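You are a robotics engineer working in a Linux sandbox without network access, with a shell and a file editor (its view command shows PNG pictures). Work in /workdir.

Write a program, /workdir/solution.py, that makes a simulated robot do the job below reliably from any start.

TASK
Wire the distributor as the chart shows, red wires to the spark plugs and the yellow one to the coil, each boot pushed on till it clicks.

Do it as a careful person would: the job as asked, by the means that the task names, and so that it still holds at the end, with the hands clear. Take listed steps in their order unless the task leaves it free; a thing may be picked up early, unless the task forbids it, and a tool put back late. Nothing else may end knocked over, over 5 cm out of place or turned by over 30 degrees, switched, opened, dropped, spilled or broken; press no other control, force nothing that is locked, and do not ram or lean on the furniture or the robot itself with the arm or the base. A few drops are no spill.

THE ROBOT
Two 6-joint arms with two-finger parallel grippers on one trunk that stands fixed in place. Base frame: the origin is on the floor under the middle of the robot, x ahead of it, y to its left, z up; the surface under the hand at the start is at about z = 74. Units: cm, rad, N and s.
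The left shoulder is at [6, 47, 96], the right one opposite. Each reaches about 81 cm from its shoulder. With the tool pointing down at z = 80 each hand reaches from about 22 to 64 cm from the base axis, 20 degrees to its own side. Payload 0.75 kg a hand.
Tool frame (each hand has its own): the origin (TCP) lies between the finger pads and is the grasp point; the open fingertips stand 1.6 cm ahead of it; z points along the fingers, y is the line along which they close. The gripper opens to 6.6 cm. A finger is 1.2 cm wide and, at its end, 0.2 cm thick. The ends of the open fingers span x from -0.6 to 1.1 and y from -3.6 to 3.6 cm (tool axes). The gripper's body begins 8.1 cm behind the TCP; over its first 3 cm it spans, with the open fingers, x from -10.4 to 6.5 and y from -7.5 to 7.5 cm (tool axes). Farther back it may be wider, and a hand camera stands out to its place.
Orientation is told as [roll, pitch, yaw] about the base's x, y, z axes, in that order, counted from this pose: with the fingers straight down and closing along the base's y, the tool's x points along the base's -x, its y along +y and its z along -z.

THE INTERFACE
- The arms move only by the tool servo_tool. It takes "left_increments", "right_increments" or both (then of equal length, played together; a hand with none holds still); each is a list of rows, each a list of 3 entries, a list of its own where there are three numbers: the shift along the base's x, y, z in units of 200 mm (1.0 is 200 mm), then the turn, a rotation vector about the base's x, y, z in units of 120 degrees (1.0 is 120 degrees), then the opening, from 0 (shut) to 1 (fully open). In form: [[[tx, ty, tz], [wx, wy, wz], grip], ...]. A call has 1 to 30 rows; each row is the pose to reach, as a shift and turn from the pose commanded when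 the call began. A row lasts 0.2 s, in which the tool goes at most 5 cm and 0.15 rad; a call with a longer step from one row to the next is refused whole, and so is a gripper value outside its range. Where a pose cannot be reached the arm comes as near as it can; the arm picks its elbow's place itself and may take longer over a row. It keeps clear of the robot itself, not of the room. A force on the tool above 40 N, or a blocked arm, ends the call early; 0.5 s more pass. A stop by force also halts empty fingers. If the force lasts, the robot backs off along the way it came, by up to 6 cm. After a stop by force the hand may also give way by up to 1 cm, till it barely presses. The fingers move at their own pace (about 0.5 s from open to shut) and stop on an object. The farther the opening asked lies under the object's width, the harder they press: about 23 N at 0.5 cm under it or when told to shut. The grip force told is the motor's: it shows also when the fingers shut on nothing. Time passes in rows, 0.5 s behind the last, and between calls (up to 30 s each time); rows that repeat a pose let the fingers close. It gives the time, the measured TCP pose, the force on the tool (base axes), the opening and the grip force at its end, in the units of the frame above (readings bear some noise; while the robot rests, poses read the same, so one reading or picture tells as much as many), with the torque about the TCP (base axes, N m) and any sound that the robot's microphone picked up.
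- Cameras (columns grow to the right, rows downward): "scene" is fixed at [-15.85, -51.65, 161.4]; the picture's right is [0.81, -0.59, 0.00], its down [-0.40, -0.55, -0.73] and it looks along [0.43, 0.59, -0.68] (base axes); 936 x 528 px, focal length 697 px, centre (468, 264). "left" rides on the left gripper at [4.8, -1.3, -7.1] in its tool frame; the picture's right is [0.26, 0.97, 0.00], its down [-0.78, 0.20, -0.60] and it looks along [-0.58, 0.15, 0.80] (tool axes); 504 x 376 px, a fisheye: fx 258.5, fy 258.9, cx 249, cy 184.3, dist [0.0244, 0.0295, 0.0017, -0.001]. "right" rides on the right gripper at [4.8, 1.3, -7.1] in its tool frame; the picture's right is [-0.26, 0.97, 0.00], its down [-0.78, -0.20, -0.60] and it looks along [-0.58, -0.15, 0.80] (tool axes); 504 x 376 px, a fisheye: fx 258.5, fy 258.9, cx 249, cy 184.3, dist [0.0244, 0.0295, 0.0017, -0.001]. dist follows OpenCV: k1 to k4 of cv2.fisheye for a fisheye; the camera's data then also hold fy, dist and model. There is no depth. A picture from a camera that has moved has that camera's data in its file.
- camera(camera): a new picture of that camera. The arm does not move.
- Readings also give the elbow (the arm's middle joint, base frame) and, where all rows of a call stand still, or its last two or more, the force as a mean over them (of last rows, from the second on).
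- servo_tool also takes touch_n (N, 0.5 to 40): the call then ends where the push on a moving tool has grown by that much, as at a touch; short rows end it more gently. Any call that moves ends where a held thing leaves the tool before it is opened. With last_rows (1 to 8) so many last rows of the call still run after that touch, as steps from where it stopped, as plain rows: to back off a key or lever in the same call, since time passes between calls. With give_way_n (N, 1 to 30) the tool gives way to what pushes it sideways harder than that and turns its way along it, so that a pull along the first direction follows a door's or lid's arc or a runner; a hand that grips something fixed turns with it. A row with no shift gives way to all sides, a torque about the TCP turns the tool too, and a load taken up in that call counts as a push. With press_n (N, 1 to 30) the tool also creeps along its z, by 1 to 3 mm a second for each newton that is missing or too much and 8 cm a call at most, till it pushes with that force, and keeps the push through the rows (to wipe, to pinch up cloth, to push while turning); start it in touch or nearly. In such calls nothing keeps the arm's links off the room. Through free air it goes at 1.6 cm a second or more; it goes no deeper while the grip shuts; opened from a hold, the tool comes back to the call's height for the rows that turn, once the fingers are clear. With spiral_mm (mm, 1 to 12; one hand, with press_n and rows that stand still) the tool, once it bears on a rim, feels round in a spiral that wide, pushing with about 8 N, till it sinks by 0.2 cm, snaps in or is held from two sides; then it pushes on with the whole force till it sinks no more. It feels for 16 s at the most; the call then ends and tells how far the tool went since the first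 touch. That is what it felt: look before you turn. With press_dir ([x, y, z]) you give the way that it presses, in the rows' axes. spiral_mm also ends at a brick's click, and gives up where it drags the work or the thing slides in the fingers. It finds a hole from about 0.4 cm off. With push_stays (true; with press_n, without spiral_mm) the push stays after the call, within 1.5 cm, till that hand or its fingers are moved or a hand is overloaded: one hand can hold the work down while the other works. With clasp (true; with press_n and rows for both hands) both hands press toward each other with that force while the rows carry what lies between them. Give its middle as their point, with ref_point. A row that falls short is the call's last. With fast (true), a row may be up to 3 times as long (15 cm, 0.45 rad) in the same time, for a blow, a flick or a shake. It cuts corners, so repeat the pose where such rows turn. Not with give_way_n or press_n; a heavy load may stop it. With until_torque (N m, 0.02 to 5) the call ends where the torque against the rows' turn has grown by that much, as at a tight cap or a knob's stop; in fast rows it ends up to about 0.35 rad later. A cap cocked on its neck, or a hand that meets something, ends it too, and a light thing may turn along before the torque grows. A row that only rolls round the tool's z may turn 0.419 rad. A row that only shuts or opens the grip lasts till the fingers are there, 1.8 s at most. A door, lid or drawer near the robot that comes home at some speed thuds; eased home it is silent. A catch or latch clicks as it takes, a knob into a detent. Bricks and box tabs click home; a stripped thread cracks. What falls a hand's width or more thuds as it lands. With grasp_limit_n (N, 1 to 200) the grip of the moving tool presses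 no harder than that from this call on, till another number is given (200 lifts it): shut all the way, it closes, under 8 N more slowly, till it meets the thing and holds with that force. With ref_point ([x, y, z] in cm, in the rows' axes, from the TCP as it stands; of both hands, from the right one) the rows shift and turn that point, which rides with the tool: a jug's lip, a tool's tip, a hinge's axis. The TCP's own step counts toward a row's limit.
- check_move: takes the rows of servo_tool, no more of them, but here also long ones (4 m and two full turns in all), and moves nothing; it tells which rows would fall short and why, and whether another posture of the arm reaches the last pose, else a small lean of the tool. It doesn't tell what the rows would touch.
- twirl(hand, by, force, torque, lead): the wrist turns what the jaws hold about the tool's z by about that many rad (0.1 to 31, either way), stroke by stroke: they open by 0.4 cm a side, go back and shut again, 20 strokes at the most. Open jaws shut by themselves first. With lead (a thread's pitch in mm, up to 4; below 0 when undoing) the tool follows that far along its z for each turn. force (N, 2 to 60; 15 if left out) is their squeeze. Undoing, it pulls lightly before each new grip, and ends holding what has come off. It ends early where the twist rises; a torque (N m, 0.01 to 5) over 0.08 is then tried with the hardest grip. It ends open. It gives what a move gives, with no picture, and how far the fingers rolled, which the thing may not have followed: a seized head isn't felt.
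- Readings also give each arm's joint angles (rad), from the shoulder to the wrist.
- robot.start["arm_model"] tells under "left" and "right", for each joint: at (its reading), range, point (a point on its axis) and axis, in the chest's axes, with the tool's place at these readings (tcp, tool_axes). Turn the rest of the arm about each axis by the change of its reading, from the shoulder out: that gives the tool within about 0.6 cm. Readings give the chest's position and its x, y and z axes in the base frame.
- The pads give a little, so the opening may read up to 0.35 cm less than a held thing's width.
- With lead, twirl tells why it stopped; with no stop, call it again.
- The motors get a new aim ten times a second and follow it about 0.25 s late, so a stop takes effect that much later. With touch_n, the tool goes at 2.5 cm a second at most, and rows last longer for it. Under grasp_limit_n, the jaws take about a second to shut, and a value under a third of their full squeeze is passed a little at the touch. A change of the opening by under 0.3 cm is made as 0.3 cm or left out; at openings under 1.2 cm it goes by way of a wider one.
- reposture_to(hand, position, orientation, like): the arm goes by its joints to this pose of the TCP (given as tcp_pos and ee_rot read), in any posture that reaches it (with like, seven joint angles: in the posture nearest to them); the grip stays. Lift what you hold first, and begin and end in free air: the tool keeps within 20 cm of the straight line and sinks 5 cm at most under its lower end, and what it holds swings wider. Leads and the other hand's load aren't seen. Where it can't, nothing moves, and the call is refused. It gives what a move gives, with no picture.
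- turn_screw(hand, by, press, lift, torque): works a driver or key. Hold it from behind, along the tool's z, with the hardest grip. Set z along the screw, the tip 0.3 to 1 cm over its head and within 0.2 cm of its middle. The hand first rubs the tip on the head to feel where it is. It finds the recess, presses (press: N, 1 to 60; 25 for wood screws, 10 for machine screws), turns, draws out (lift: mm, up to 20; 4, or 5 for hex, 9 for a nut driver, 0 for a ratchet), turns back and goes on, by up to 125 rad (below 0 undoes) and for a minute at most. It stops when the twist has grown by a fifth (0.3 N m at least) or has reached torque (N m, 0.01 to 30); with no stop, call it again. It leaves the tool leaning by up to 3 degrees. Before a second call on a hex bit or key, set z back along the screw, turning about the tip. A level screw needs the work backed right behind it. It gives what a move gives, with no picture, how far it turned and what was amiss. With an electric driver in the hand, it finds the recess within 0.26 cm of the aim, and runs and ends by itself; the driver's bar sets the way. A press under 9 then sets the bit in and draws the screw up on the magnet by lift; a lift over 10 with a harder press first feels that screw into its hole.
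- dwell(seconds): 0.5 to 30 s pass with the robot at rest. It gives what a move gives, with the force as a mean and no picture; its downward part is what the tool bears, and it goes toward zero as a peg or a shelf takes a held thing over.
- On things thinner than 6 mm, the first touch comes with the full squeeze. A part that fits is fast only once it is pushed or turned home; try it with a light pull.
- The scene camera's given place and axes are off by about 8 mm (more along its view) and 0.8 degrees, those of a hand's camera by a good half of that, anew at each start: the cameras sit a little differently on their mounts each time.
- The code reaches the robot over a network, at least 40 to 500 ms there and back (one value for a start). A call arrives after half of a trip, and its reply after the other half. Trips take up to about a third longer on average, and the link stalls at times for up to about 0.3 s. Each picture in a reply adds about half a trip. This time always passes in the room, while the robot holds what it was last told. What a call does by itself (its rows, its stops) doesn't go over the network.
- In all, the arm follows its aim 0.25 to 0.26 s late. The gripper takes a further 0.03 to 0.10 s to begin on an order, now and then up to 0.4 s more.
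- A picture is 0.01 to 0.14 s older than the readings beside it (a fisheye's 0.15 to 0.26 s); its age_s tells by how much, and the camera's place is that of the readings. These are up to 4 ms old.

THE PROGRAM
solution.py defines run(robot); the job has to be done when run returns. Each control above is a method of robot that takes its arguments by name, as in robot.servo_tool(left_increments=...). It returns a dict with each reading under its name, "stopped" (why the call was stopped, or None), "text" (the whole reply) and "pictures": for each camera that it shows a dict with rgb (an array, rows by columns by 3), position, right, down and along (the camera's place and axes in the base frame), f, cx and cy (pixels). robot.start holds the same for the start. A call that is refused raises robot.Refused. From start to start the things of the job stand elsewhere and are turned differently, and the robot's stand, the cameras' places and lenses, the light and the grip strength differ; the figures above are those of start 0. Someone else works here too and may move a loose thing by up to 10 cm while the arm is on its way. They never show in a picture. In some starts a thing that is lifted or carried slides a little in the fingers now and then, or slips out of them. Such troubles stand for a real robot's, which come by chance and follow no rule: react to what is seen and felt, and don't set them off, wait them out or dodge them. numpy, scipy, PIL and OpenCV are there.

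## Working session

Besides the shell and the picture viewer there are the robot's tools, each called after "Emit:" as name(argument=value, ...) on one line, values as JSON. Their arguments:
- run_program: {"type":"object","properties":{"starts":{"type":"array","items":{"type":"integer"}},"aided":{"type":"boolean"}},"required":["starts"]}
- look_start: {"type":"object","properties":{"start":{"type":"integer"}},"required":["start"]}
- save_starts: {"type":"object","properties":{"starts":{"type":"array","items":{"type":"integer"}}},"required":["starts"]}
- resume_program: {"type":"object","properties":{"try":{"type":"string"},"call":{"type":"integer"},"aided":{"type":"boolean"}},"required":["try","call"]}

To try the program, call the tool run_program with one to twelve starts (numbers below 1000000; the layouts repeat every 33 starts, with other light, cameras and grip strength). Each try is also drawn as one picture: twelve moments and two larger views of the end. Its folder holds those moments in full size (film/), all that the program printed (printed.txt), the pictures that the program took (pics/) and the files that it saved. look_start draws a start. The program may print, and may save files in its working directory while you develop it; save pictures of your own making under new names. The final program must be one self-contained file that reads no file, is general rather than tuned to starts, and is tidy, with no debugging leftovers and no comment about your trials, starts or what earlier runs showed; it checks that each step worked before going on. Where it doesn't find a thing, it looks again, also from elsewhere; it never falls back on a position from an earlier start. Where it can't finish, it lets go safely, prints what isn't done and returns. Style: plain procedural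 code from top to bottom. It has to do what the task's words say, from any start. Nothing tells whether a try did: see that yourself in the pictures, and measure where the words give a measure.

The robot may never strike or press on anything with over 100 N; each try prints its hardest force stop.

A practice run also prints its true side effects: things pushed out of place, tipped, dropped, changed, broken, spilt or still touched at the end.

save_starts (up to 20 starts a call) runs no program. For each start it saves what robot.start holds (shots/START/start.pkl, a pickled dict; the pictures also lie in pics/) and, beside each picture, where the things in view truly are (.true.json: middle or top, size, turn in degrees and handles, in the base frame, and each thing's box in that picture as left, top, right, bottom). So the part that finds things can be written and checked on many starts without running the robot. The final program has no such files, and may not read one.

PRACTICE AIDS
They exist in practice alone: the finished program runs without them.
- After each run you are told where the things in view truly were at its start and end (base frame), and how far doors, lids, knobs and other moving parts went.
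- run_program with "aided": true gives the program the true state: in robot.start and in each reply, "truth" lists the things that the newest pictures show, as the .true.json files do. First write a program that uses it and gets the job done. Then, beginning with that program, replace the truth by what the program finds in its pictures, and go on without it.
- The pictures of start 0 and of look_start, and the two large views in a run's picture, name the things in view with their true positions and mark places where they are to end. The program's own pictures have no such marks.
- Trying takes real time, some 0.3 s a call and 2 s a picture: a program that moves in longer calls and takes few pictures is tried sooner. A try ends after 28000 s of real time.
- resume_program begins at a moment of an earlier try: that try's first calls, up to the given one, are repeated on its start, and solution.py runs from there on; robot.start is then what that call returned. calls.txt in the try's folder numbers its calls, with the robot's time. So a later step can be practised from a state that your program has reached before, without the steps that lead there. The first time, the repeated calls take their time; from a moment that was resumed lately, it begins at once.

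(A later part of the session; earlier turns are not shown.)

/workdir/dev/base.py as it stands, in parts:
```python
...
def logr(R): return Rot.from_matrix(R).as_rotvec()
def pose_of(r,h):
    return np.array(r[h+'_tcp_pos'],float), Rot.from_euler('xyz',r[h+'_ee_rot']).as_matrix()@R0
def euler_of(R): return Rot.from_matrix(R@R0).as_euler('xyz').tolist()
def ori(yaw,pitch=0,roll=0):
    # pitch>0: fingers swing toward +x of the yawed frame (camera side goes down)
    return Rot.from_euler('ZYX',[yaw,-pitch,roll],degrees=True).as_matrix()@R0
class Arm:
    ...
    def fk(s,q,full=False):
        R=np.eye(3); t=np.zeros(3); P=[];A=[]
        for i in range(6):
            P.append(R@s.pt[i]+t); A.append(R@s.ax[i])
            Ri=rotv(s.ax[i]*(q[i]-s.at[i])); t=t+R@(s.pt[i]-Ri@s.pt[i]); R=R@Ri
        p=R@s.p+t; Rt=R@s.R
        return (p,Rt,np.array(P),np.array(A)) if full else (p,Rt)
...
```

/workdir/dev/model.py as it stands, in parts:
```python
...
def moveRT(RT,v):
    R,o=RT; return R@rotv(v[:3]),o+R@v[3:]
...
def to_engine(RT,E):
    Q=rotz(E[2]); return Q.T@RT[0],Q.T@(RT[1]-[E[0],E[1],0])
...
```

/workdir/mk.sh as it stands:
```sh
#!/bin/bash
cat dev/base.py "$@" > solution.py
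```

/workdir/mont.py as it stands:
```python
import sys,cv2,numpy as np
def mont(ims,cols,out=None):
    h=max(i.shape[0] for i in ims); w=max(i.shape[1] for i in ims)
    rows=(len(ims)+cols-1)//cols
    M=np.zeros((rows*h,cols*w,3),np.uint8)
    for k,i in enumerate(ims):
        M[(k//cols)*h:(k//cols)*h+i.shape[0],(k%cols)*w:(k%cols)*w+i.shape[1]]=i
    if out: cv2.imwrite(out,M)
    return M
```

```bash
cd /workdir/dev; cat > t5.py <<'E'
from model import *
from scipy.optimize import least_squares
V=pickle.load(open('cal0.pkl','rb')); st=pickle.load(open('/workdir/shots/0/start.pkl','rb'))
A={h:Arm(st,h) for h in('left','right')}
U=[]
for v in V:
    if all(u['h']!=v['h'] or np.abs(u['q']-v['q']).max()>.1 for u in U): U.append(v)
V=U
def torques(a,q):
    p,R,P,Ax=a.fk(q,True); ms=[(.8,(P[1]+P[2])/2,1),(.5,(P[2]+P[4])/2,2),(.2,P[4],3),(.9,P[4]+R@[-1,0,8],5)]
    t=np.zeros(6)
    for m,c,j in ms:
        for i in range(j+1): t[i]+=Ax[i]@np.cross(c-P[i],[0,0,-9.81*m])/100
    return t
for v in V:
    h=v['h']; p,R=pose_of(v['state'],h); pf,Rf=A[h].fk(v['q']); v['tau']=torques(A[h],v['q'])
    Rc,Tc=v['RT0']; Tc=Tc+[31.5,15,0]; v['mount']=(R.T@Rc,R.T@(Tc-p)); v['p']=p; v['R']=R
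    print(h,pf-p,np.degrees(logr(Rf@R.T)),v['mount'][1],v['tau'])
def res(x,use):
    r=[]
    for v in V:
        k=0 if v['h']=='left' else 1; y=x[3+24*k:27+24*k]; a=A[v['h']]
        dq=y[:6]+use[0]*y[12:18]*v['tau']/np.array([1,5,3,.7,.7,.1])+use[1]*y[18:24]*np.tanh(v['tau']/.05)
        p1,R1=a.fk(v['q']+dq); p0,R0_=a.fk(v['q']); p=v['p']+p1-p0; R=R1@R0_.T@v['R']
        Rm,Tm=moveRT(v['mount'],y[6:12]); RT=to_engine((R@Rm,p+R@Tm),x[:3]+[31.5,15,0])
        r.append(np.r_[logr(RT[0]@v['RT'][0].T)/.003,(RT[1]-v['RT'][1])/.1])
    pr=np.r_[[.03]*6,[.01]*3,[.4]*3,[.03]*6,[.02]*6]
    return np.r_[np.ravel(r),x[:3]/[.1,.1,.03],x[3:]/np.r_[pr,pr]]
for use in((0,0),(1,0),(0,1),(1,1)):
    s=least_squares(res,np.zeros(51),args=(use,),loss='soft_l1'); r=s.fun[:6*len(V)].reshape(-1,6)*([.003*57.3]*3+[.1]*3)
    print(use,s.cost,np.sqrt((r**2).mean(0)),s.x[:3])
    for k in(0,1): y=s.x[3+24*k:27+24*k]; print('  off',np.degrees(y[:6]),'cam',np.degrees(y[6:9]),y[9:12],'sag',np.degrees(y[12:18]),'play',np.degrees(y[18:]))
print(r)
E
python t5.py
```

```text
left [0.01 0.02 0.04] [-0.08  0.01 -0.02] [ 4.81 -1.27 -7.23] [ 0.    8.38  3.77 -0.06 -0.07 -0.  ]
left [-0.02  0.03  0.02] [-0.02  0.02  0.04] [ 4.8  -1.29 -7.2 ] [ 0.    6.81  3.99  0.04  0.06 -0.  ]
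left [-0.01 -0.01 -0.02] [0.07 0.01 0.01] [ 4.75 -1.28 -7.19] [0.   6.7  4.   0.01 0.08 0.  ]
left [ 0.02  0.01 -0.03] [0.12 0.   0.08] [ 4.74 -1.31 -7.22] [0.   7.66 4.06 0.04 0.1  0.  ]
left [-0.06 -0.05  0.01] [-0.01 -0.01 -0.05] [ 4.76 -1.26 -7.29] [ 0.    9.24  3.74  0.01 -0.01 -0.  ]
left [ 0.02 -0.03  0.08] [-0.06 -0.1  -0.1 ] [ 4.73 -1.29 -7.16] [ 0.    5.93  3.94  0.22  0.19 -0.  ]
left [0.   0.02 0.06] [-0.02 -0.09  0.04] [ 4.73 -1.28 -7.2 ] [ 0.    4.28  3.82 -0.11  0.29  0.  ]
left [-0.04  0.   -0.02] [ 0.07  0.04 -0.07] [ 4.73 -1.24 -7.16] [ 0.    4.8   3.57 -0.29  0.07  0.  ]
left [-0.06 -0.04  0.06] [-0.03 -0.04 -0.08] [ 4.8  -1.32 -7.2 ] [ 0.    9.17  3.69 -0.01 -0.08  0.  ]
left [-0.06 -0.03  0.01] [ 0.08 -0.02 -0.07] [ 4.72 -1.3  -7.13] [ 0.    4.71  3.03  0.27 -0.19 -0.  ]
left [-0.03  0.03  0.05] [-0.07 -0.02  0.03] [ 4.85 -1.28 -7.2 ] [ 0.    6.1   3.76 -0.06 -0.2   0.  ]
right [-0.04  0.03  0.04] [-0.05 -0.02  0.14] [ 4.96  1.3  -7.05] [ 0.    8.31  3.82 -0.01 -0.03 -0.  ]
right [ 0.01 -0.02  0.04] [-0.04  0.06 -0.03] [ 4.93  1.33 -7.05] [0.   8.58 4.01 0.03 0.08 0.  ]
right [ 0.06 -0.01  0.04] [-0.03 -0.01  0.  ] [ 4.86  1.38 -7.08] [ 0.    7.34  3.97 -0.19  0.21  0.  ]
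right [-0.03 -0.04  0.02] [-0.06  0.02  0.02] [ 4.96  1.37 -7.1 ] [ 0.    6.49  4.03  0.09  0.31 -0.  ]
right [ 0.04 -0.02  0.03] [-0.01 -0.02 -0.06] [ 4.94  1.37 -6.94] [ 0.    9.32  3.91  0.01  0.16 -0.  ]
right [0.02 0.04 0.07] [ 0.07 -0.11 -0.03] [ 4.88  1.42 -7.1 ] [ 0.    5.38  3.23 -0.31 -0.15  0.  ]
right [ 0.04 -0.02  0.08] [-0.   -0.12 -0.05] [ 4.84  1.42 -7.11] [ 0.    6.58  4.35 -0.41  0.3   0.  ]
right [-0.02  0.01  0.03] [ 0.02 -0.05  0.02] [ 4.89  1.43 -7.08] [ 0.    5.24  4.23 -0.49  0.24  0.  ]
left [-0.01  0.05  0.01] [0.06 0.07 0.08] [ 4.74 -1.3  -7.15] [ 0.    5.03  2.64  0.4  -0.42 -0.  ]
right [0.03 0.01 0.07] [ 0.04  0.01 -0.12] [ 4.88  1.42 -7.12] [ 0.    7.47  3.86 -0.08  0.44  0.  ]
left [-0.02 -0.01  0.01] [0.02 0.04 0.14] [ 4.72 -1.31 -7.13] [ 0.    5.04  2.34  0.35 -0.48  0.  ]
left [-0.01  0.05  0.01] [ 0.06 -0.01  0.08] [ 4.69 -1.27 -7.16] [ 0.    4.81  2.29  0.37 -0.48 -0.  ]
left [0.   0.   0.07] [-0.11  0.02  0.09] [ 4.67 -1.3  -7.13] [ 0.    4.99  2.15  0.32 -0.51  0.  ]
(0, 0) 86.65537227242316 [0.6  0.43 0.05 0.08 0.08 0.31] [-0.04 -0.01  0.01]
  off [-1.1   0.29 -0.36  1.29  1.72  0.25] cam [0.11 0.17 0.1 ] [-0.04 -0.06  0.15] sag [-0. -0.  0.  0.  0. -0.] play [-0.  0. -0. -0.  0.  0.]
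  off [-0.04 -0.07  0.3   1.45 -2.18  0.01] cam [-0.75  0.4   0.36] [-0.35  0.33  0.75] sag [0. 0. 0. 0. 0. 0.] play [0. 0. 0. 0. 0. 0.]
(1, 0) 79.17455253874894 [0.56 0.4  0.05 0.09 0.07 0.29] [-0.03  0.01  0.01]
  off [-1.16 -0.58  0.11  1.34  1.79  0.2 ] cam [0.16 0.17 0.1 ] [-0.02 -0.12  0.12] sag [ 0.    0.73 -0.48 -0.31  0.1   0.35] play [ 0. -0. -0. -0. -0.  0.]
  off [-0.07  0.18 -0.32  1.42 -2.19 -0.01] cam [-0.69  0.4   0.35] [-0.32  0.33  0.73] sag [-0.   -0.15  0.43 -0.17 -0.13 -0.23] play [0. 0. 0. 0. 0. 0.]
(0, 1) 85.42386048837001 [0.59 0.42 0.05 0.08 0.07 0.31] [-0.04 -0.03  0.01]
  off [-1.1   0.21 -0.26  1.28  1.7   0.28] cam [0.19 0.19 0.11] [-0.05 -0.06  0.13] sag [ 0. -0. -0. -0. -0. -0.] play [-0.    0.09 -0.11 -0.07 -0.1   0.02]
  off [-0.05 -0.04  0.2   1.43 -2.19 -0.02] cam [-0.72  0.41  0.36] [-0.36  0.32  0.73] sag [ 0. -0. -0.  0. -0. -0.] play [ 0.   -0.02  0.09 -0.05 -0.01 -0.22]
(1, 1) 77.783505611238 [0.54 0.39 0.06 0.09 0.07 0.28] [-0.03  0.02  0.01]
  off [-1.18 -0.4   0.07  1.33  1.83  0.2 ] cam [0.12 0.15 0.09] [-0.03 -0.11  0.12] sag [ 0.    0.72 -0.44 -0.14  0.49  0.24] play [-0.   -0.17  0.03 -0.04 -0.17  0.22]
  off [-0.08  0.15 -0.34  1.42 -2.22 -0.03] cam [-0.65  0.42  0.35] [-0.31  0.33  0.73] sag [ 0.   -0.17  0.54 -0.15  0.15 -0.29] play [ 0.    0.07 -0.15 -0.05 -0.13 -0.26]
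[[ 0.09  0.51 -0.05 -0.01  0.05 -0.33]
 [-0.02 -0.03 -0.   -0.09  0.   -0.1 ]
 [ 0.01  0.23 -0.    0.08  0.02 -0.05]
 [ 0.05  0.09 -0.05 -0.08 -0.   -0.23]
 [-0.66 -0.25  0.01  0.18 -0.15  0.1 ]
 [ 0.02 -0.07 -0.01 -0.04 -0.04 -0.01]
 [ 0.06 -0.02 -0.   -0.05 -0.    0.24]
 [ 0.34 -0.09  0.04  0.02  0.01  0.28]
 [-0.36 -0.09  0.12  0.23 -0.13  0.11]
 [ 0.02 -0.11  0.11 -0.01 -0.05  0.07]
 [-0.08  0.06  0.02 -0.12  0.05  0.07]
 [ 0.05 -0.05  0.02  0.02  0.08  0.23]
 [ 0.28 -0.13  0.04  0.09  0.01  0.1 ]
 [ 0.15 -0.02 -0.06  0.01 -0.05  0.04]
 [-0.   -0.07  0.02 -0.04  0.01  0.02]
 [-2.48  1.81  0.1  -0.11 -0.15 -1.23]
 [ 0.13  0.03  0.03  0.    0.   -0.08]
 [-0.15  0.   -0.11 -0.    0.11  0.01]
 [-0.16  0.07 -0.13 -0.08  0.14  0.04]
 [-0.08 -0.12 -0.01 -0.01 -0.01 -0.05]
 [-0.07 -0.05  0.01  0.13 -0.04 -0.04]
 [-0.02 -0.06 -0.02  0.04  0.   -0.07]
 [-0.05 -0.04 -0.04 -0.05  0.07 -0.02]
 [ 0.06  0.11 -0.    0.04  0.02 -0.04]]
```

```bash
cd /workdir; python - <<'E'
import cv2,numpy as np
from mont import mont
def crop(f,x,y,w,h,s,g=.7):
    im=cv2.imread(f)[y:y+h,x:x+w]; return np.uint8(255*(cv2.resize(im,None,fx=s,fy=s,interpolation=cv2.INTER_CUBIC)/255.)**g)
d='runs/009_start0/pics/'
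mont([crop(d+'036_left.png',190,85,120,170,5),crop(d+'057_left.png',190,85,120,170,5),crop(d+'082_right.png',275,100,60,85,10)],3,'v/a.png')
E
```

```text
(no output)
```

View /workdir/v/a.png

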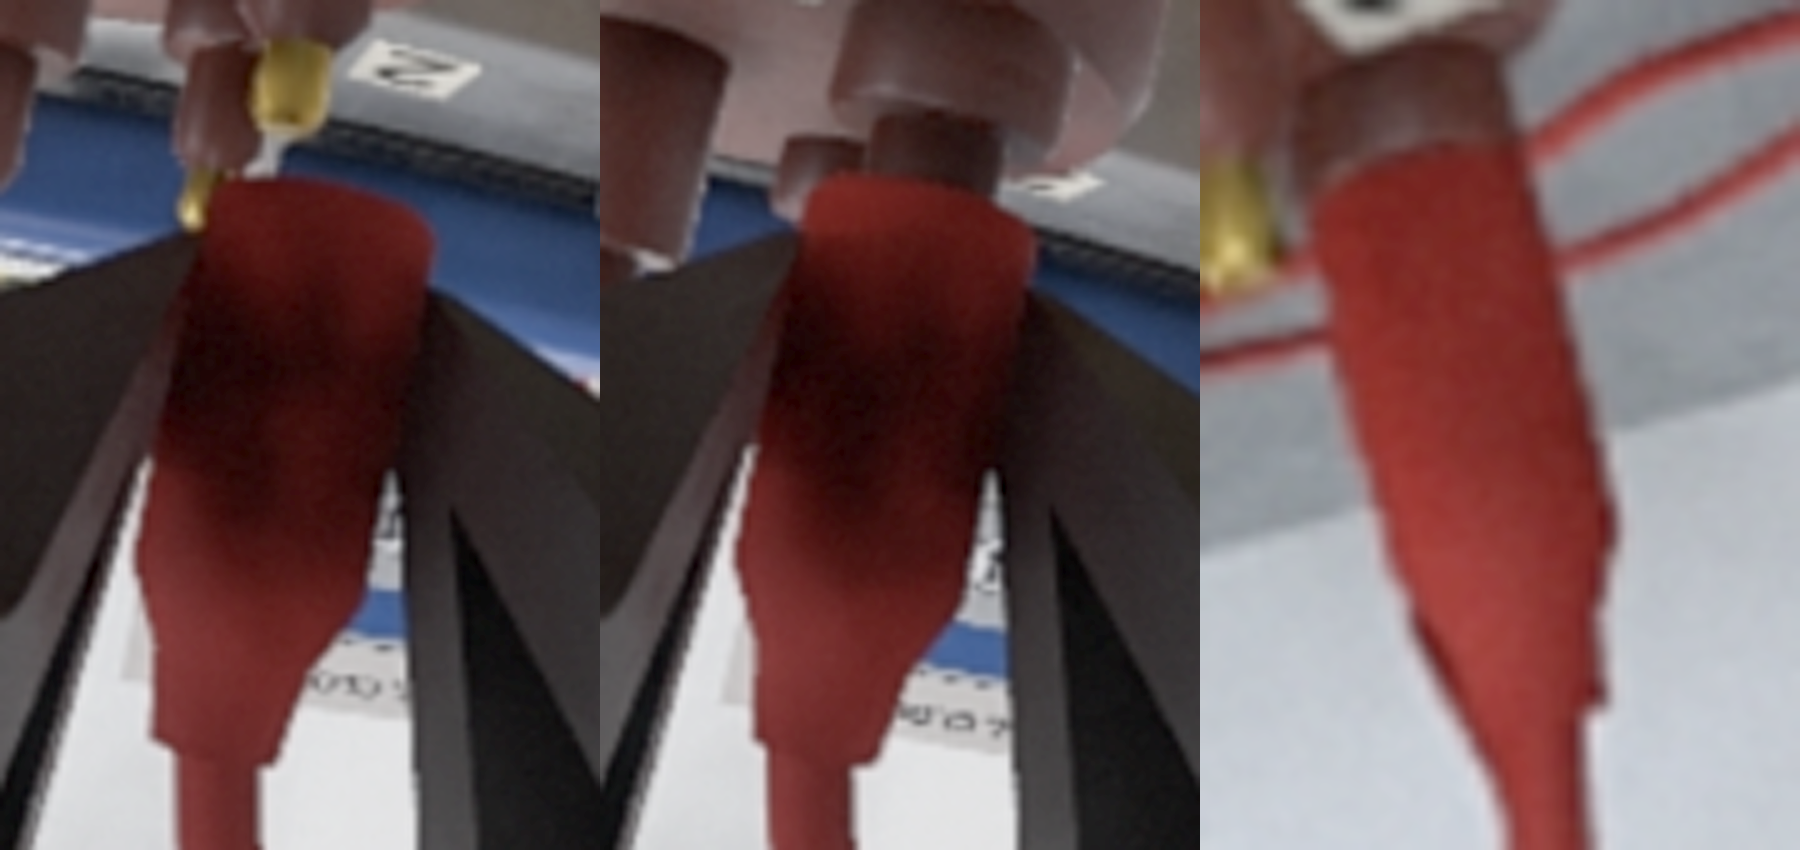

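```bash
cd /workdir
cat > dev/kin.py <<'E'
SIGN={'left':np.array([-1,1,1,-1,1,-1]),'right':np.ones(6)}
SH={'left':np.array([6,47,96.]),'right':np.array([6,-47,96.])}
L1,L2,L3,BEND=30.585,30.,19.98,.1961
def fk(h,a):
    R=Rot.from_euler('ZY',[a[0],a[1]+a[2]]).as_matrix(); U=Rot.from_euler('ZY',[a[0],a[1]+BEND]).as_matrix()
    T=R@Rot.from_euler('ZYZ',a[3:]).as_matrix()
    return SH[h]+L1*U[:,2]+L2*R[:,2]+L3*T[:,2],T
def ik(h,p,R):
    w=p-L3*R[:,2]-SH[h]; a0=np.arctan2(w[1],w[0]); r=np.hypot(w[0],w[1]); d=np.linalg.norm(w)
    u=np.arctan2(r,w[2])-np.arccos((L1*L1+d*d-L2*L2)/(2*L1*d)); f=np.arctan2(r-L1*np.sin(u),w[2]-L1*np.cos(u))
    W=Rot.from_euler('ZY',[a0,f]).as_matrix().T@R
    return np.r_[a0,u-BEND,f-u+BEND,Rot.from_matrix(W).as_euler('ZYZ')]
E
cat > dev/e6.py <<'E'
def run(robot):
    log=[]
    for h,p,R in(('left',np.array([30,25,97.]),ori(0,55)),('right',np.array([40,-5,97.]),ori(20,40))):
        t=time.time(); r=robot.reposture_to(hand=h,position=p.tolist(),orientation=euler_of(R)); print(r['text'],time.time()-t)
        a=ik(h,p,R); print(a,SIGN[h]*np.array(r[h+'_joint angles'])[[0,1,3,4,5,6]]); log.append((h,a.copy(),r))
        rng=np.random.default_rng(1)
        steps=[np.ones(6)*s for s in [.004]*7+[-.004]*12+[.004]*8]+[rng.normal(0,.01,6) for i in range(25)]
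        for s in steps:
            a=a+s; p1,R1=fk(h,a); row=[((p1-p)/20).tolist(),(logr(R1@R.T)/(2*np.pi/3)).tolist(),1]
            r=robot.servo_tool(**{h+'_increments':[row]}); p,R=p1,R1; log.append((h,a.copy(),r))
        for i in range(3):
            r=robot.dwell(seconds=1); log.append((h,a.copy(),r))
        r=robot.servo_tool(**{h+'_increments':[[[0,0,.25],[0,0,0],1],[[0,0,.5],[0,0,0],1]]})
    print(r['text'])
    pickle.dump(log,open('log.pkl','wb'))
E
./mk.sh dev/kin.py dev/e6.py
```

```text
(no output)
```

Emit:
run_program(starts=[0,3])

```text
start 0: the program ran to its end; ended at 100 s after 114 calls; force stops 0; side effects: none; picture: runs/010_start0/film.png
truly, at the start (base frame, cm): red plug wire middle [40.1, 42.0, 74.4]; red boot middle [25.4, 38.8, 74.9], turned -87.0 degrees; red boot middle [55.1, 40.3, 74.9], turned -87.0 degrees; red plug wire middle [39.0, 47.4, 74.4]; red boot middle [24.4, 43.7, 74.9], turned -85.0 degrees; red boot middle [54.1, 46.2, 74.9], turned -85.0 degrees; red plug wire middle [35.9, 53.3, 74.4]; red boot middle [21.3, 49.6, 74.9], turned -85.0 degrees; red boot middle [51.0, 52.2, 74.9], turned -85.0 degrees; red plug wire middle [48.5, -12.7, 75.0]; red boot middle [33.6, -14.8, 74.9], turned -74.0 degrees; red boot middle [62.3, -6.6, 74.9], turned -75.0 degrees; yellow coil wire middle [41.5, -17.2, 74.4]; yellow boot middle [26.5, -18.5, 74.9], turned -76.0 degrees; yellow boot middle [55.3, -11.2, 74.9], turned -76.0 degrees; wiring chart middle [71.9, 42.2, 87.3], turned -88.0 degrees
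truly, at the end (base frame, cm): red plug wire middle [40.1, 42.0, 74.4]; red boot middle [25.4, 38.8, 74.9], turned -87.0 degrees; red boot middle [55.1, 40.3, 74.9], turned -87.0 degrees; red plug wire middle [39.0, 47.4, 74.4]; red boot middle [24.4, 43.7, 74.9], turned -85.0 degrees; red boot middle [54.1, 46.2, 74.9], turned -85.0 degrees; red plug wire middle [35.9, 53.3, 74.4]; red boot middle [21.3, 49.6, 74.9], turned -85.0 degrees; red boot middle [51.0, 52.2, 74.9], turned -85.0 degrees; red plug wire middle [48.5, -12.7, 75.0]; red boot middle [33.6, -14.8, 74.9], turned -74.0 degrees; red boot middle [62.3, -6.6, 74.9], turned -75.0 degrees; yellow coil wire middle [41.5, -17.2, 74.4]; yellow boot middle [26.5, -18.5, 74.9], turned -76.0 degrees; yellow boot middle [55.3, -11.2, 74.9], turned -76.0 degrees
t: 2.1
left_tcp_pos: [30.05, 25.08, 96.31]
left_ee_rot: [0.035, -0.944, -0.017]
left_contact_force: [4.2, -11.4, -1.7]
left_ft_torque: [0.09, -0.02, 0.24]
left_width: 6.61
left_gripper_force: 0.1
left_joint angles: [1.23, -0.194, 0.0, 2.429, -1.192, 0.977, 1.991]
left_elbow: [6.0, 46.89, 126.6]
right_tcp_pos: [39.57, -47.14, 103.63]
right_ee_rot: [-0.003, 0.009, 0.002]
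right_contact_force: [5.0, -0.6, 3.1]
right_ft_torque: [0.08, 0.27, 0.01]
right_width: 6.61
right_gripper_force: 0.1
right_joint angles: [-0.002, -0.068, 0.0, 1.73, -0.003, 1.489, -0.003]
right_elbow: [9.89, -47.01, 126.3]
chest position: [-0.02, -0.0, 96.02]
chest axes: [[1.0, 0.0, 0.0], [0.0, 1.0, 0.0], [0.0, 0.0, 1.0]] 0.5744664669036865
[-1.24 -0.22  2.44  1.21  0.98 -2.  ] [-1.23 -0.19  2.43  1.19  0.98 -1.99]
t: 52.8
left_tcp_pos: [31.6, 24.28, 109.43]
left_ee_rot: [-0.157, -1.009, 0.188]
left_contact_force: [1.2, -1.6, -6.0]
left_ft_torque: [-0.14, -0.11, -0.21]
left_width: 6.61
left_gripper_force: 0.1
left_joint angles: [1.21, -0.36, 0.0, 2.14, -1.054, 1.159, 1.665]
left_elbow: [4.2, 51.71, 126.18]
right_tcp_pos: [39.8, -5.57, 96.14]
right_ee_rot: [-0.021, -0.672, 0.351]
right_contact_force: [-6.7, -11.6, -0.8]
right_ft_torque: [-0.27, 0.15, -0.2]
right_width: 6.61
right_gripper_force: 0.0
right_joint angles: [1.04, 0.333, 0.0, 1.599, -0.628, 0.775, 1.056]
right_elbow: [13.79, -33.68, 122.39]
chest position: [-0.02, -0.0, 96.02]
chest axes: [[1.0, 0.0, 0.0], [0.0, 1.0, 0.0], [0.0, 0.0, 1.0]] 0.5144367218017578
[ 1.04  0.33  1.59 -0.64  0.76  1.06] [ 1.04  0.33  1.6  -0.63  0.78  1.06]
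t: 100.3
left_tcp_pos: [31.57, 24.4, 109.9]
left_ee_rot: [-0.183, -1.011, 0.213]
left_contact_force: [0.4, -1.9, -0.9]
left_ft_torque: [-0.03, 0.0, -0.02]
left_width: 6.61
left_gripper_force: 0.1
left_joint angles: [1.21, -0.37, 0.0, 2.133, -1.052, 1.162, 1.663]
left_elbow: [4.1, 51.89, 126.09]
right_tcp_pos: [39.24, -2.87, 107.57]
right_ee_rot: [0.002, -0.693, 0.382]
right_contact_force: [0.9, -1.4, -6.5]
right_ft_torque: [0.14, -0.13, 0.13]
right_width: 6.61
right_gripper_force: 0.0
right_joint angles: [1.072, 0.309, 0.0, 1.257, -0.483, 1.059, 0.817]
right_elbow: [13.09, -34.0, 122.8]
right joints allow a turn about the tool's z of: [2.094, -3.84]
chest position: [-0.02, -0.0, 96.02]
chest axes: [[1.0, 0.0, 0.0], [0.0, 1.0, 0.0], [0.0, 0.0, 1.0]]

start 3: the program ran to its end; ended at 119 s after 114 calls; force stops 0; side effects: none; picture: runs/010_start3/film.png
truly, at the start (base frame, cm): red plug wire middle [37.9, 40.7, 74.4]; red boot middle [22.9, 39.8, 74.9], turned -96.0 degrees; red boot middle [52.5, 36.8, 74.9], turned -96.0 degrees; red plug wire middle [36.0, 46.1, 74.4]; red boot middle [21.1, 44.0, 74.9], turned -91.0 degrees; red boot middle [50.9, 43.4, 74.9], turned -91.0 degrees; red plug wire middle [36.5, 55.3, 74.4]; red boot middle [21.4, 54.1, 74.9], turned -95.0 degrees; red boot middle [51.1, 51.7, 74.9], turned -95.0 degrees; red plug wire middle [44.2, -9.9, 74.4]; red boot middle [29.3, -7.8, 74.9], turned -89.0 degrees; red boot middle [59.1, -7.1, 74.9], turned -89.0 degrees; yellow coil wire middle [37.7, -21.4, 74.4]; yellow boot middle [22.9, -24.4, 74.9], turned -69.0 degrees; yellow boot middle [50.8, -13.9, 74.9], turned -69.0 degrees
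truly, at the end (base frame, cm): red plug wire middle [37.9, 40.7, 74.4]; red boot middle [22.9, 39.8, 74.9], turned -96.0 degrees; red boot middle [52.5, 36.8, 74.9], turned -96.0 degrees; red plug wire middle [36.0, 46.1, 74.4]; red boot middle [21.1, 44.0, 74.9], turned -91.0 degrees; red boot middle [50.9, 43.4, 74.9], turned -91.0 degrees; red plug wire middle [36.5, 55.3, 74.4]; red boot middle [21.4, 54.1, 74.9], turned -95.0 degrees; red boot middle [51.1, 51.7, 74.9], turned -95.0 degrees; red plug wire middle [44.2, -9.9, 74.4]; red boot middle [29.3, -7.8, 74.9], turned -89.0 degrees; red boot middle [59.1, -7.1, 74.9], turned -89.0 degrees; yellow coil wire middle [37.7, -21.4, 74.4]; yellow boot middle [22.9, -24.4, 74.9], turned -69.0 degrees; yellow boot middle [50.8, -13.9, 74.9], turned -69.0 degrees
t: 2.3
left_tcp_pos: [30.06, 25.16, 96.99]
left_ee_rot: [0.0, -0.957, 0.011]
left_contact_force: [0.6, -0.3, 5.4]
left_ft_torque: [0.09, 0.0, 0.27]
left_width: 6.6
left_gripper_force: 0.0
left_joint angles: [1.232, -0.215, 0.0, 2.433, -1.197, 0.981, 1.997]
left_elbow: [5.81, 47.6, 126.6]
right_tcp_pos: [28.91, 0.34, 100.69]
right_ee_rot: [-0.014, 0.01, 0.001]
right_contact_force: [-4.6, -9.7, -5.0]
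right_ft_torque: [0.16, -0.15, -0.03]
right_width: 6.6
right_gripper_force: 0.1
right_joint angles: [1.119, 0.674, 0.0, 0.733, 0.003, 1.754, 1.117]
right_elbow: [16.21, -26.01, 115.7]
chest position: [-0.02, 0.0, 95.99]
chest axes: [[1.0, 0.0, 0.0], [0.0, 1.0, 0.0], [0.0, 0.0, 1.0]] 0.6096863746643066
[-1.24 -0.22  2.44  1.21  0.98 -2.  ] [-1.23 -0.21  2.43  1.2   0.98 -2.  ]
t: 61.8
left_tcp_pos: [31.71, 24.24, 109.19]
left_ee_rot: [-0.164, -1.014, 0.194]
left_contact_force: [1.1, -1.0, -6.6]
left_ft_torque: [-0.14, -0.06, -0.2]
left_width: 6.6
left_gripper_force: 0.0
left_joint angles: [1.208, -0.356, 0.0, 2.147, -1.063, 1.15, 1.679]
left_elbow: [4.3, 51.48, 126.2]
right_tcp_pos: [39.83, -4.91, 94.79]
right_ee_rot: [-0.026, -0.656, 0.36]
right_contact_force: [8.1, 15.4, -1.2]
right_ft_torque: [-0.18, 0.14, -0.15]
right_width: 6.6
right_gripper_force: 0.1
right_joint angles: [1.044, 0.372, 0.0, 1.58, -0.621, 0.77, 1.054]
right_elbow: [14.29, -32.8, 121.8]
chest position: [-0.02, 0.0, 95.99]
chest axes: [[1.0, 0.0, 0.0], [0.0, 1.0, 0.0], [0.0, 0.0, 1.0]] 0.4458329677581787
[ 1.04  0.33  1.59 -0.64  0.76  1.06] [ 1.04  0.37  1.58 -0.62  0.77  1.05]
t: 119.4
left_tcp_pos: [31.73, 24.36, 109.65]
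left_ee_rot: [-0.189, -1.014, 0.22]
left_contact_force: [0.1, -1.5, -0.2]
left_ft_torque: [0.02, 0.0, 0.0]
left_width: 6.6
left_gripper_force: 0.1
left_joint angles: [1.206, -0.365, 0.0, 2.142, -1.061, 1.152, 1.677]
left_elbow: [4.2, 51.8, 126.1]
right_tcp_pos: [39.1, -3.0, 107.66]
right_ee_rot: [0.005, -0.693, 0.379]
right_contact_force: [0.3, -0.7, -7.2]
right_ft_torque: [0.1, -0.12, 0.05]
right_width: 6.6
right_gripper_force: 0.1
right_joint angles: [1.073, 0.3, 0.0, 1.265, -0.482, 1.058, 0.819]
right_elbow: [13.01, -34.19, 122.92]
right joints allow a turn about the tool's z of: [2.094, -3.84]
chest position: [-0.02, 0.0, 95.99]
chest axes: [[1.0, 0.0, 0.0], [0.0, 1.0, 0.0], [0.0, 0.0, 1.0]]
```

```bash
cd /workdir/dev; ls -la --time-style=full-iso ../runs/010*/ | grep -E "log.pkl|solution"; python -c "import matplotlib" ; cat > t6.py <<'E'
from base import *
exec(open('kin.py').read())
for s in(0,3):
    L=pickle.load(open(f'../runs/010_start{s}/log.pkl','rb'))
    for h in('left','right'):
        X=[(a,ik(h,*pose_of(r,h))) for hh,a,r in L if hh==h]; C=np.array([x[0] for x in X]); Q=np.array([x[1] for x in X])
        print(s,h,'meas-cmd (mrad) | step of meas | step of cmd')
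        if (s,h) in((0,'left'),(3,'right')):
          for i in range(len(C)): print(np.int32(np.rint(1000*(Q[i]-C[i]))),np.int32(np.rint(1000*(Q[i]-Q[i-1]))),np.int32(np.rint(1000*(C[i]-C[i-1]))))
        print('range',1000*(Q-C).min(0),1000*(Q-C).max(0))
E
python t6.py
```

```text
-rw-r--r--  1 agent agent  210611 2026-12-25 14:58:32.897063128 +0000 log.pkl
-rw-r--r--  1 agent agent    5922 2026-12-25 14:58:04.884544248 +0000 solution.py
-rw-r--r--  1 agent agent  210304 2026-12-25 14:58:38.128347516 +0000 log.pkl
-rw-r--r--  1 agent agent    5922 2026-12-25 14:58:04.934608015 +0000 solution.py
0 left meas-cmd (mrad) | step of meas | step of cmd
[  5  24  -6 -14   3   6] [-23  35  54 -44 -26  51] [-28  29  66 -40 -29  52]
[-2 20 -3 -9 -1 -4] [-3 -1  6  9  0 -6] [4 4 4 4 4 4]
[-1 16 -5 -9 -1 -4] [5 0 2 4 4 4] [4 4 4 4 4 4]
[-2 10  0 -3 -2 -5] [ 3 -2  9  9  3  2] [4 4 4 4 4 4]
[ 1  7 -1 -5 -5 -3] [7 2 2 2 1 6] [4 4 4 4 4 4]
[-2  1 -2 -9 -5  1] [ 2 -2  3  0  4  8] [4 4 4 4 4 4]
[-2  0 -1 -2 -6 -6] [ 3  3  5 11  4 -3] [4 4 4 4 4 4]
[-1 -1 -1 -6 -8  3] [ 5  2  4  0  1 14] [4 4 4 4 4 4]
[ 3  4  2 -9 -1  8] [ 0  2  0 -7  3  0] [-4 -4 -4 -4 -4 -4]
[ 0 10  5 -4  3  6] [-7  2 -1  1  0 -5] [-4 -4 -4 -4 -4 -4]
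[  1  13   8 -10   4   5] [ -3  -1  -1 -10  -4  -5] [-4 -4 -4 -4 -4 -4]
[ 1 18 11 -2  4  3] [-4  1 -1  4 -4 -6] [-4 -4 -4 -4 -4 -4]
[ 3 21  9 -2  3  2] [-2 -1 -6 -5 -4 -5] [-4 -4 -4 -4 -4 -4]
[ 1 21 11 -2  2  4] [-5 -4 -2 -4 -5 -3] [-4 -4 -4 -4 -4 -4]
[ 0 24 14  0  3 -1] [-5 -1 -2 -2 -3 -8] [-4 -4 -4 -4 -4 -4]
[ 4 23 10 -8  2  6] [  0  -5  -8 -12  -4   3] [-4 -4 -4 -4 -4 -4]
[ 3 25 11 -5  5  7] [-5 -2 -3 -2 -2 -2] [-4 -4 -4 -4 -4 -4]
[ 5 22 11 -7 -2  8] [ -2  -7  -4  -6 -10  -3] [-4 -4 -4 -4 -4 -4]
[ 6 23  7 -9  0 15] [-3 -3 -7 -5 -3  3] [-4 -4 -4 -4 -4 -4]
[ 0 26  7 -8  4  7] [-11  -1  -5  -3   1 -12] [-4 -4 -4 -4 -4 -4]
[ 0 17  3 -5 -5  0] [ 4 -5  0  7 -5 -3] [4 4 4 4 4 4]
[-1 13 -2 -8 -5  4] [ 3  0 -1  1  4  8] [4 4 4 4 4 4]
[ -2   9  -4 -12  -3   1] [ 3 -1  3  0  6  1] [4 4 4 4 4 4]
[-3  4 -1 -2 -5 -2] [ 3  0  7 14  2  1] [4 4 4 4 4 4]
[-3  3 -3  1 -5 -7] [5 3 2 7 4 0] [4 4 4 4 4 4]
[-2  2 -3 -5 -3  0] [ 5  2  3 -2  6 10] [4 4 4 4 4 4]
[-2  2  1  2 -6 -8] [ 4  4  9 12  2 -4] [4 4 4 4 4 4]
[ 2  3 -2 -4 -8  0] [ 8  6  1 -2  1 12] [4 4 4 4 4 4]
[ 2  1  0 -4 -8 -1] [  3   5   5 -13   9   4] [  3   8   3 -13   9   4]
[ 8 -2 -1 -7 -9  2] [ 1  3  3 -1 -1  8] [-5  6  4  3  0  5]
[ 7  0  5 -7 -6  5] [-9  0  1  6  4  0] [-7 -2 -5  6  0 -3]
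[  8   4   6  -1 -13  -7] [-7  1  1  4  5 -2] [-8 -3  0 -3 13 10]
[ 4 23  6 -2 -3  1] [-30   1  -2  -6  13  10] [-27 -19  -2  -4   2   2]
[-5 24 11 -7 -2 -4] [ 12 -10   0  16   7   2] [ 21 -11  -4  20   6   7]
[ 2 25  8 -4  1  2] [  1 -16  -1   3  -9  -1] [ -5 -16   2   1 -12  -7]
[ 2 26 10 -5  0  1] [ 0 -8  0  1 -1 -6] [-1 -9 -1  1  0 -5]
[-1 17  5  0 -4 -2] [ 3  0 -1 -4  3 -8] [ 6  9  3 -8  7 -5]
[-2 22 -3 -7  4  5] [ 7 -5  1 -7 -5  4] [  9 -11   9   0 -12  -3]
[-2 18  8  1 -2  0] [  1  -1   1  -3  -4 -10] [  1   3 -10 -11   2  -5]
[ 1 10 15 -2 -6 -1] [  6  -1 -10  -1   9  -4] [  2   8 -16   3  12  -3]
[ 5  5  9 -4  1  2] [ -4   3  -4   7   3 -12] [ -8   8   3   9  -3 -15]
[ 3  8  1 -7  6 -1] [ -2  -2   0   0 -10 -14] [ -1  -4   8   2 -16 -12]
[-1  2  8 -2 -2 -8] [ 4  1  1  4 -4 -3] [ 9  7 -6  0  4  5]
[  1  -1  10   0 -11   3] [ 11  -1   1  -1   2 -12] [  9   3  -1  -3  11 -23]
[ 3  1 11 -6 -1  3] [  1   3 -14  -2   3   8] [ -1   0 -14   3  -7   9]
[ 5  0 -3 -5 -3  4] [  0   5  -1   4 -10 -14] [ -1   7  12   4  -9 -15]
[-4  4  5 -4 -1 -5] [9 3 1 3 0 0] [18 -1 -7  1 -2  9]
[-2  4 12 -7  3  0] [ 2  0  0  2 -7 11] [  0   0  -7   5 -10   7]
[-5 20 15 -8 -1  4] [ 12   0 -21   5  22  -6] [ 15 -15 -25   6  25 -10]
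[ 3 14 13 -4  3  3] [ -4   0 -10  -1   0   4] [-13   6  -8  -5  -3   5]
[ 3 11 12 -3  5  4] [-4 -1 -3 -7 -1 -8] [ -4   3  -2  -8  -3 -10]
[  3  20  11 -13   0   7] [  1  -2 -12   5  -6   3] [  0 -11 -11  15  -1  -1]
[-2 22 10 -9  0  7] [  0  -2  -3   8   3 -12] [  5  -4  -2   4   3 -12]
[-1 20 10 -8 -2  6] [ 2 -2 -1  1 -2 -1] [0 0 0 0 0 0]
[ 0 20  8 -9 -2  8] [ 0  0 -2 -1  0  2] [0 0 0 0 0 0]
[ -1  19   6 -10  -1   8] [ 0 -1 -2 -1  1  0] [0 0 0 0 0 0]
range [ -5.12  -1.98  -5.67 -14.17 -13.4   -7.84] [ 8.34 25.94 15.22  2.28  6.48 14.87]
0 right meas-cmd (mrad) | step of meas | step of cmd
range [-5.48  2.1  -7.53 -7.21 -5.76 -5.56] [ 7.39 43.47 16.48  9.7  16.19 11.14]
3 left meas-cmd (mrad) | step of meas | step of cmd
range [ -7.28  -3.66  -2.74  -9.47 -10.76  -9.35] [ 5.34 28.45 14.39  3.98  4.88  9.94]
3 right meas-cmd (mrad) | step of meas | step of cmd
[ 2 43 -7 17  9 -5] [-26  43  52 -29 -26  50] [-28  29  66 -40 -29  52]
[-2 37  2  4 -1  3] [ 0 -2 13 -9 -7 12] [4 4 4 4 4 4]
[-1 33  0 -2 -4  7] [ 5  0  3 -2  1  8] [4 4 4 4 4 4]
[ 0 29 -2 -4 -1  4] [5 0 1 2 8 1] [4 4 4 4 4 4]
[-4 25 -2  7 -4 -1] [ 0  0  4 15  0 -2] [4 4 4 4 4 4]
[-4 21 -4  7 -2 -4] [4 0 2 4 6 2] [4 4 4 4 4 4]
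[-3 15  3  0 -6 -3] [ 5 -2 10 -2  0  5] [4 4 4 4 4 4]
[-5 12 -2  6 -5 -7] [ 2  2  0 10  5 -1] [4 4 4 4 4 4]
[-1 16  2  7  7 -4] [ 0  0  0 -3  8 -1] [-4 -4 -4 -4 -4 -4]
[ 3 21  5  6  0  0] [  0   1  -1  -6 -11   0] [-4 -4 -4 -4 -4 -4]
[ 3 24 11  4  1  5] [-4 -1  2 -6 -3  1] [-4 -4 -4 -4 -4 -4]
[ 3 28 14  4  1  4] [-4  0 -1 -4 -4 -5] [-4 -4 -4 -4 -4 -4]
[ 3 32  6  9  7  0] [ -4   0 -11   1   2  -8] [-4 -4 -4 -4 -4 -4]
[ 2 37  6  5 -2  2] [ -5   1  -5  -8 -13  -2] [-4 -4 -4 -4 -4 -4]
[ 3 39 12  8  2 -1] [-3 -1  2 -1  1 -7] [-4 -4 -4 -4 -4 -4]
[ 3 42 12  2  4  6] [-4 -1 -4 -9 -2  3] [-4 -4 -4 -4 -4 -4]
[ 5 43 11  1  4  4] [-2 -3 -4 -5 -5 -5] [-4 -4 -4 -4 -4 -4]
[ 5 43 10  1  7  2] [-4 -4 -5 -4 -1 -6] [-4 -4 -4 -4 -4 -4]
[ 7 45  9 -1 11  6] [-1 -2 -5 -6  0 -1] [-4 -4 -4 -4 -4 -4]
[ 2 42  9  6  1 -2] [ -9  -8  -4   4 -14 -12] [-4 -4 -4 -4 -4 -4]
[-2 38  4  6 -1 -2] [ 1  0 -1  3  2  4] [4 4 4 4 4 4]
[-5 33  1  7 -4 -9] [ 1 -1  1  6  1 -3] [4 4 4 4 4 4]
[-3 28  1  5 -4 -2] [ 6 -1  5  2  4 10] [4 4 4 4 4 4]
[-2 24 -3 -1 -2 -3] [ 5  0 -1 -3  6  3] [4 4 4 4 4 4]
[-3 20 -3 -3 -3 -2] [3 0 4 2 3 6] [4 4 4 4 4 4]
[-4 16  0 -3 -5 -2] [3 0 7 4 2 4] [4 4 4 4 4 4]
[-4 12  0  5 -4 -1] [ 4  0  3 12  5  4] [4 4 4 4 4 4]
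[-3  9 -5  4  4 -1] [ 5  1  0  3 12  5] [4 4 4 4 4 4]
[-4  6 -5  9 -2 -6] [ 2  5  3 -8  4 -1] [  3   8   3 -13   9   4]
[ 1  3 -1  3 -1  0] [ 0  3  8 -3  1 11] [-5  6  4  3  0  5]
[ 2  6  6 -3 -3  3] [-7  1  2 -1 -2  1] [-7 -2 -5  6  0 -3]
[ 3  8  7  1 -6 -4] [-7 -1  2  2 10  2] [-8 -3  0 -3 13 10]
[ 2 27 10  1 -2  1] [-28   1   1  -4   6   8] [-27 -19  -2  -4   2   2]
[-1 38 13 -7 -2  8] [18 -1  0 12  7 13] [ 21 -11  -4  20   6   7]
[ 0 41 10  6  2 -3] [ -4 -13  -1  15  -8 -17] [ -5 -16   2   1 -12  -7]
[ 1 44 10  5  3  0] [ 0 -6 -1  0  1 -3] [-1 -9 -1  1  0 -5]
[-4 33  6  9 -2  0] [ 0 -2 -1 -4  2 -5] [ 6  9  3 -8  7 -5]
[-1 42 -2  1 10  4] [12 -2  2 -8  0  2] [  9 -11   9   0 -12  -3]
[-2 37  7  5 -1  3] [ 0 -3 -2 -8 -9 -6] [  1   3 -10 -11   2  -5]
[-4 29  9  8  2  0] [  0   0 -14   6  15  -7] [  2   8 -16   3  12  -3]
[ 4 22  5 -1  6  4] [  0   0  -1   0   1 -11] [ -8   8   3   9  -3 -15]
[ 2 25  0  6  5 -4] [ -4  -1   2   8 -17 -20] [ -1  -4   8   2 -16 -12]
[-4 18  6  6  1 -4] [3 0 0 0 0 4] [ 9  7 -6  0  4  5]
[-4 16  4  8 -3  0] [  9   1  -3  -1   7 -18] [  9   3  -1  -3  11 -23]
[-2 16 12  1  3 -3] [ 1  0 -6 -3  0  5] [ -1   0 -14   3  -7   9]
[ 0  9  1  8  3 -5] [  0   0   1  10  -9 -16] [ -1   7  12   4  -9 -15]
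[ -5  10   8   8   4 -10] [13 -1  0  2 -1  3] [18 -1 -7  1 -2  9]
[-2 10  6  4 15 -8] [ 4  1 -9  1  0  8] [  0   0  -7   5 -10   7]
[-3 25 16  0 -4  2] [ 14   0 -14   2   6   0] [ 15 -15 -25   6  25 -10]
[ 4 20  9  5  6 -6] [ -6   1 -16   1   7  -2] [-13   6  -8  -5  -3   5]
[ 2 17 10  3  1  2] [ -5   0   0 -11  -8  -2] [ -4   3  -2  -8  -3 -10]
[ 2 28 19  1  0 -2] [ 0  0 -2 12 -1 -5] [  0 -11 -11  15  -1  -1]
[-1 31 12  1  4  3] [  2  -1 -10   4   7  -6] [  5  -4  -2   4   3 -12]
[-1 32  7  5  7 -3] [ 0  1 -4  4  3 -6] [0 0 0 0 0 0]
[-2 31  6  8  6 -7] [-1 -1 -1  3  0 -4] [0 0 0 0 0 0]
[-1 30  6  6  6 -3] [ 1 -2  1 -2  0  4] [0 0 0 0 0 0]
range [-5.36  3.29 -7.22 -7.29 -5.6  -9.9 ] [ 7.16 45.15 18.78 16.65 14.86  7.77]Traceback (most recent call last):
  File "<string>", line 1, in <module>
    import matplotlib
ModuleNotFoundError: No module named 'matplotlib'
```

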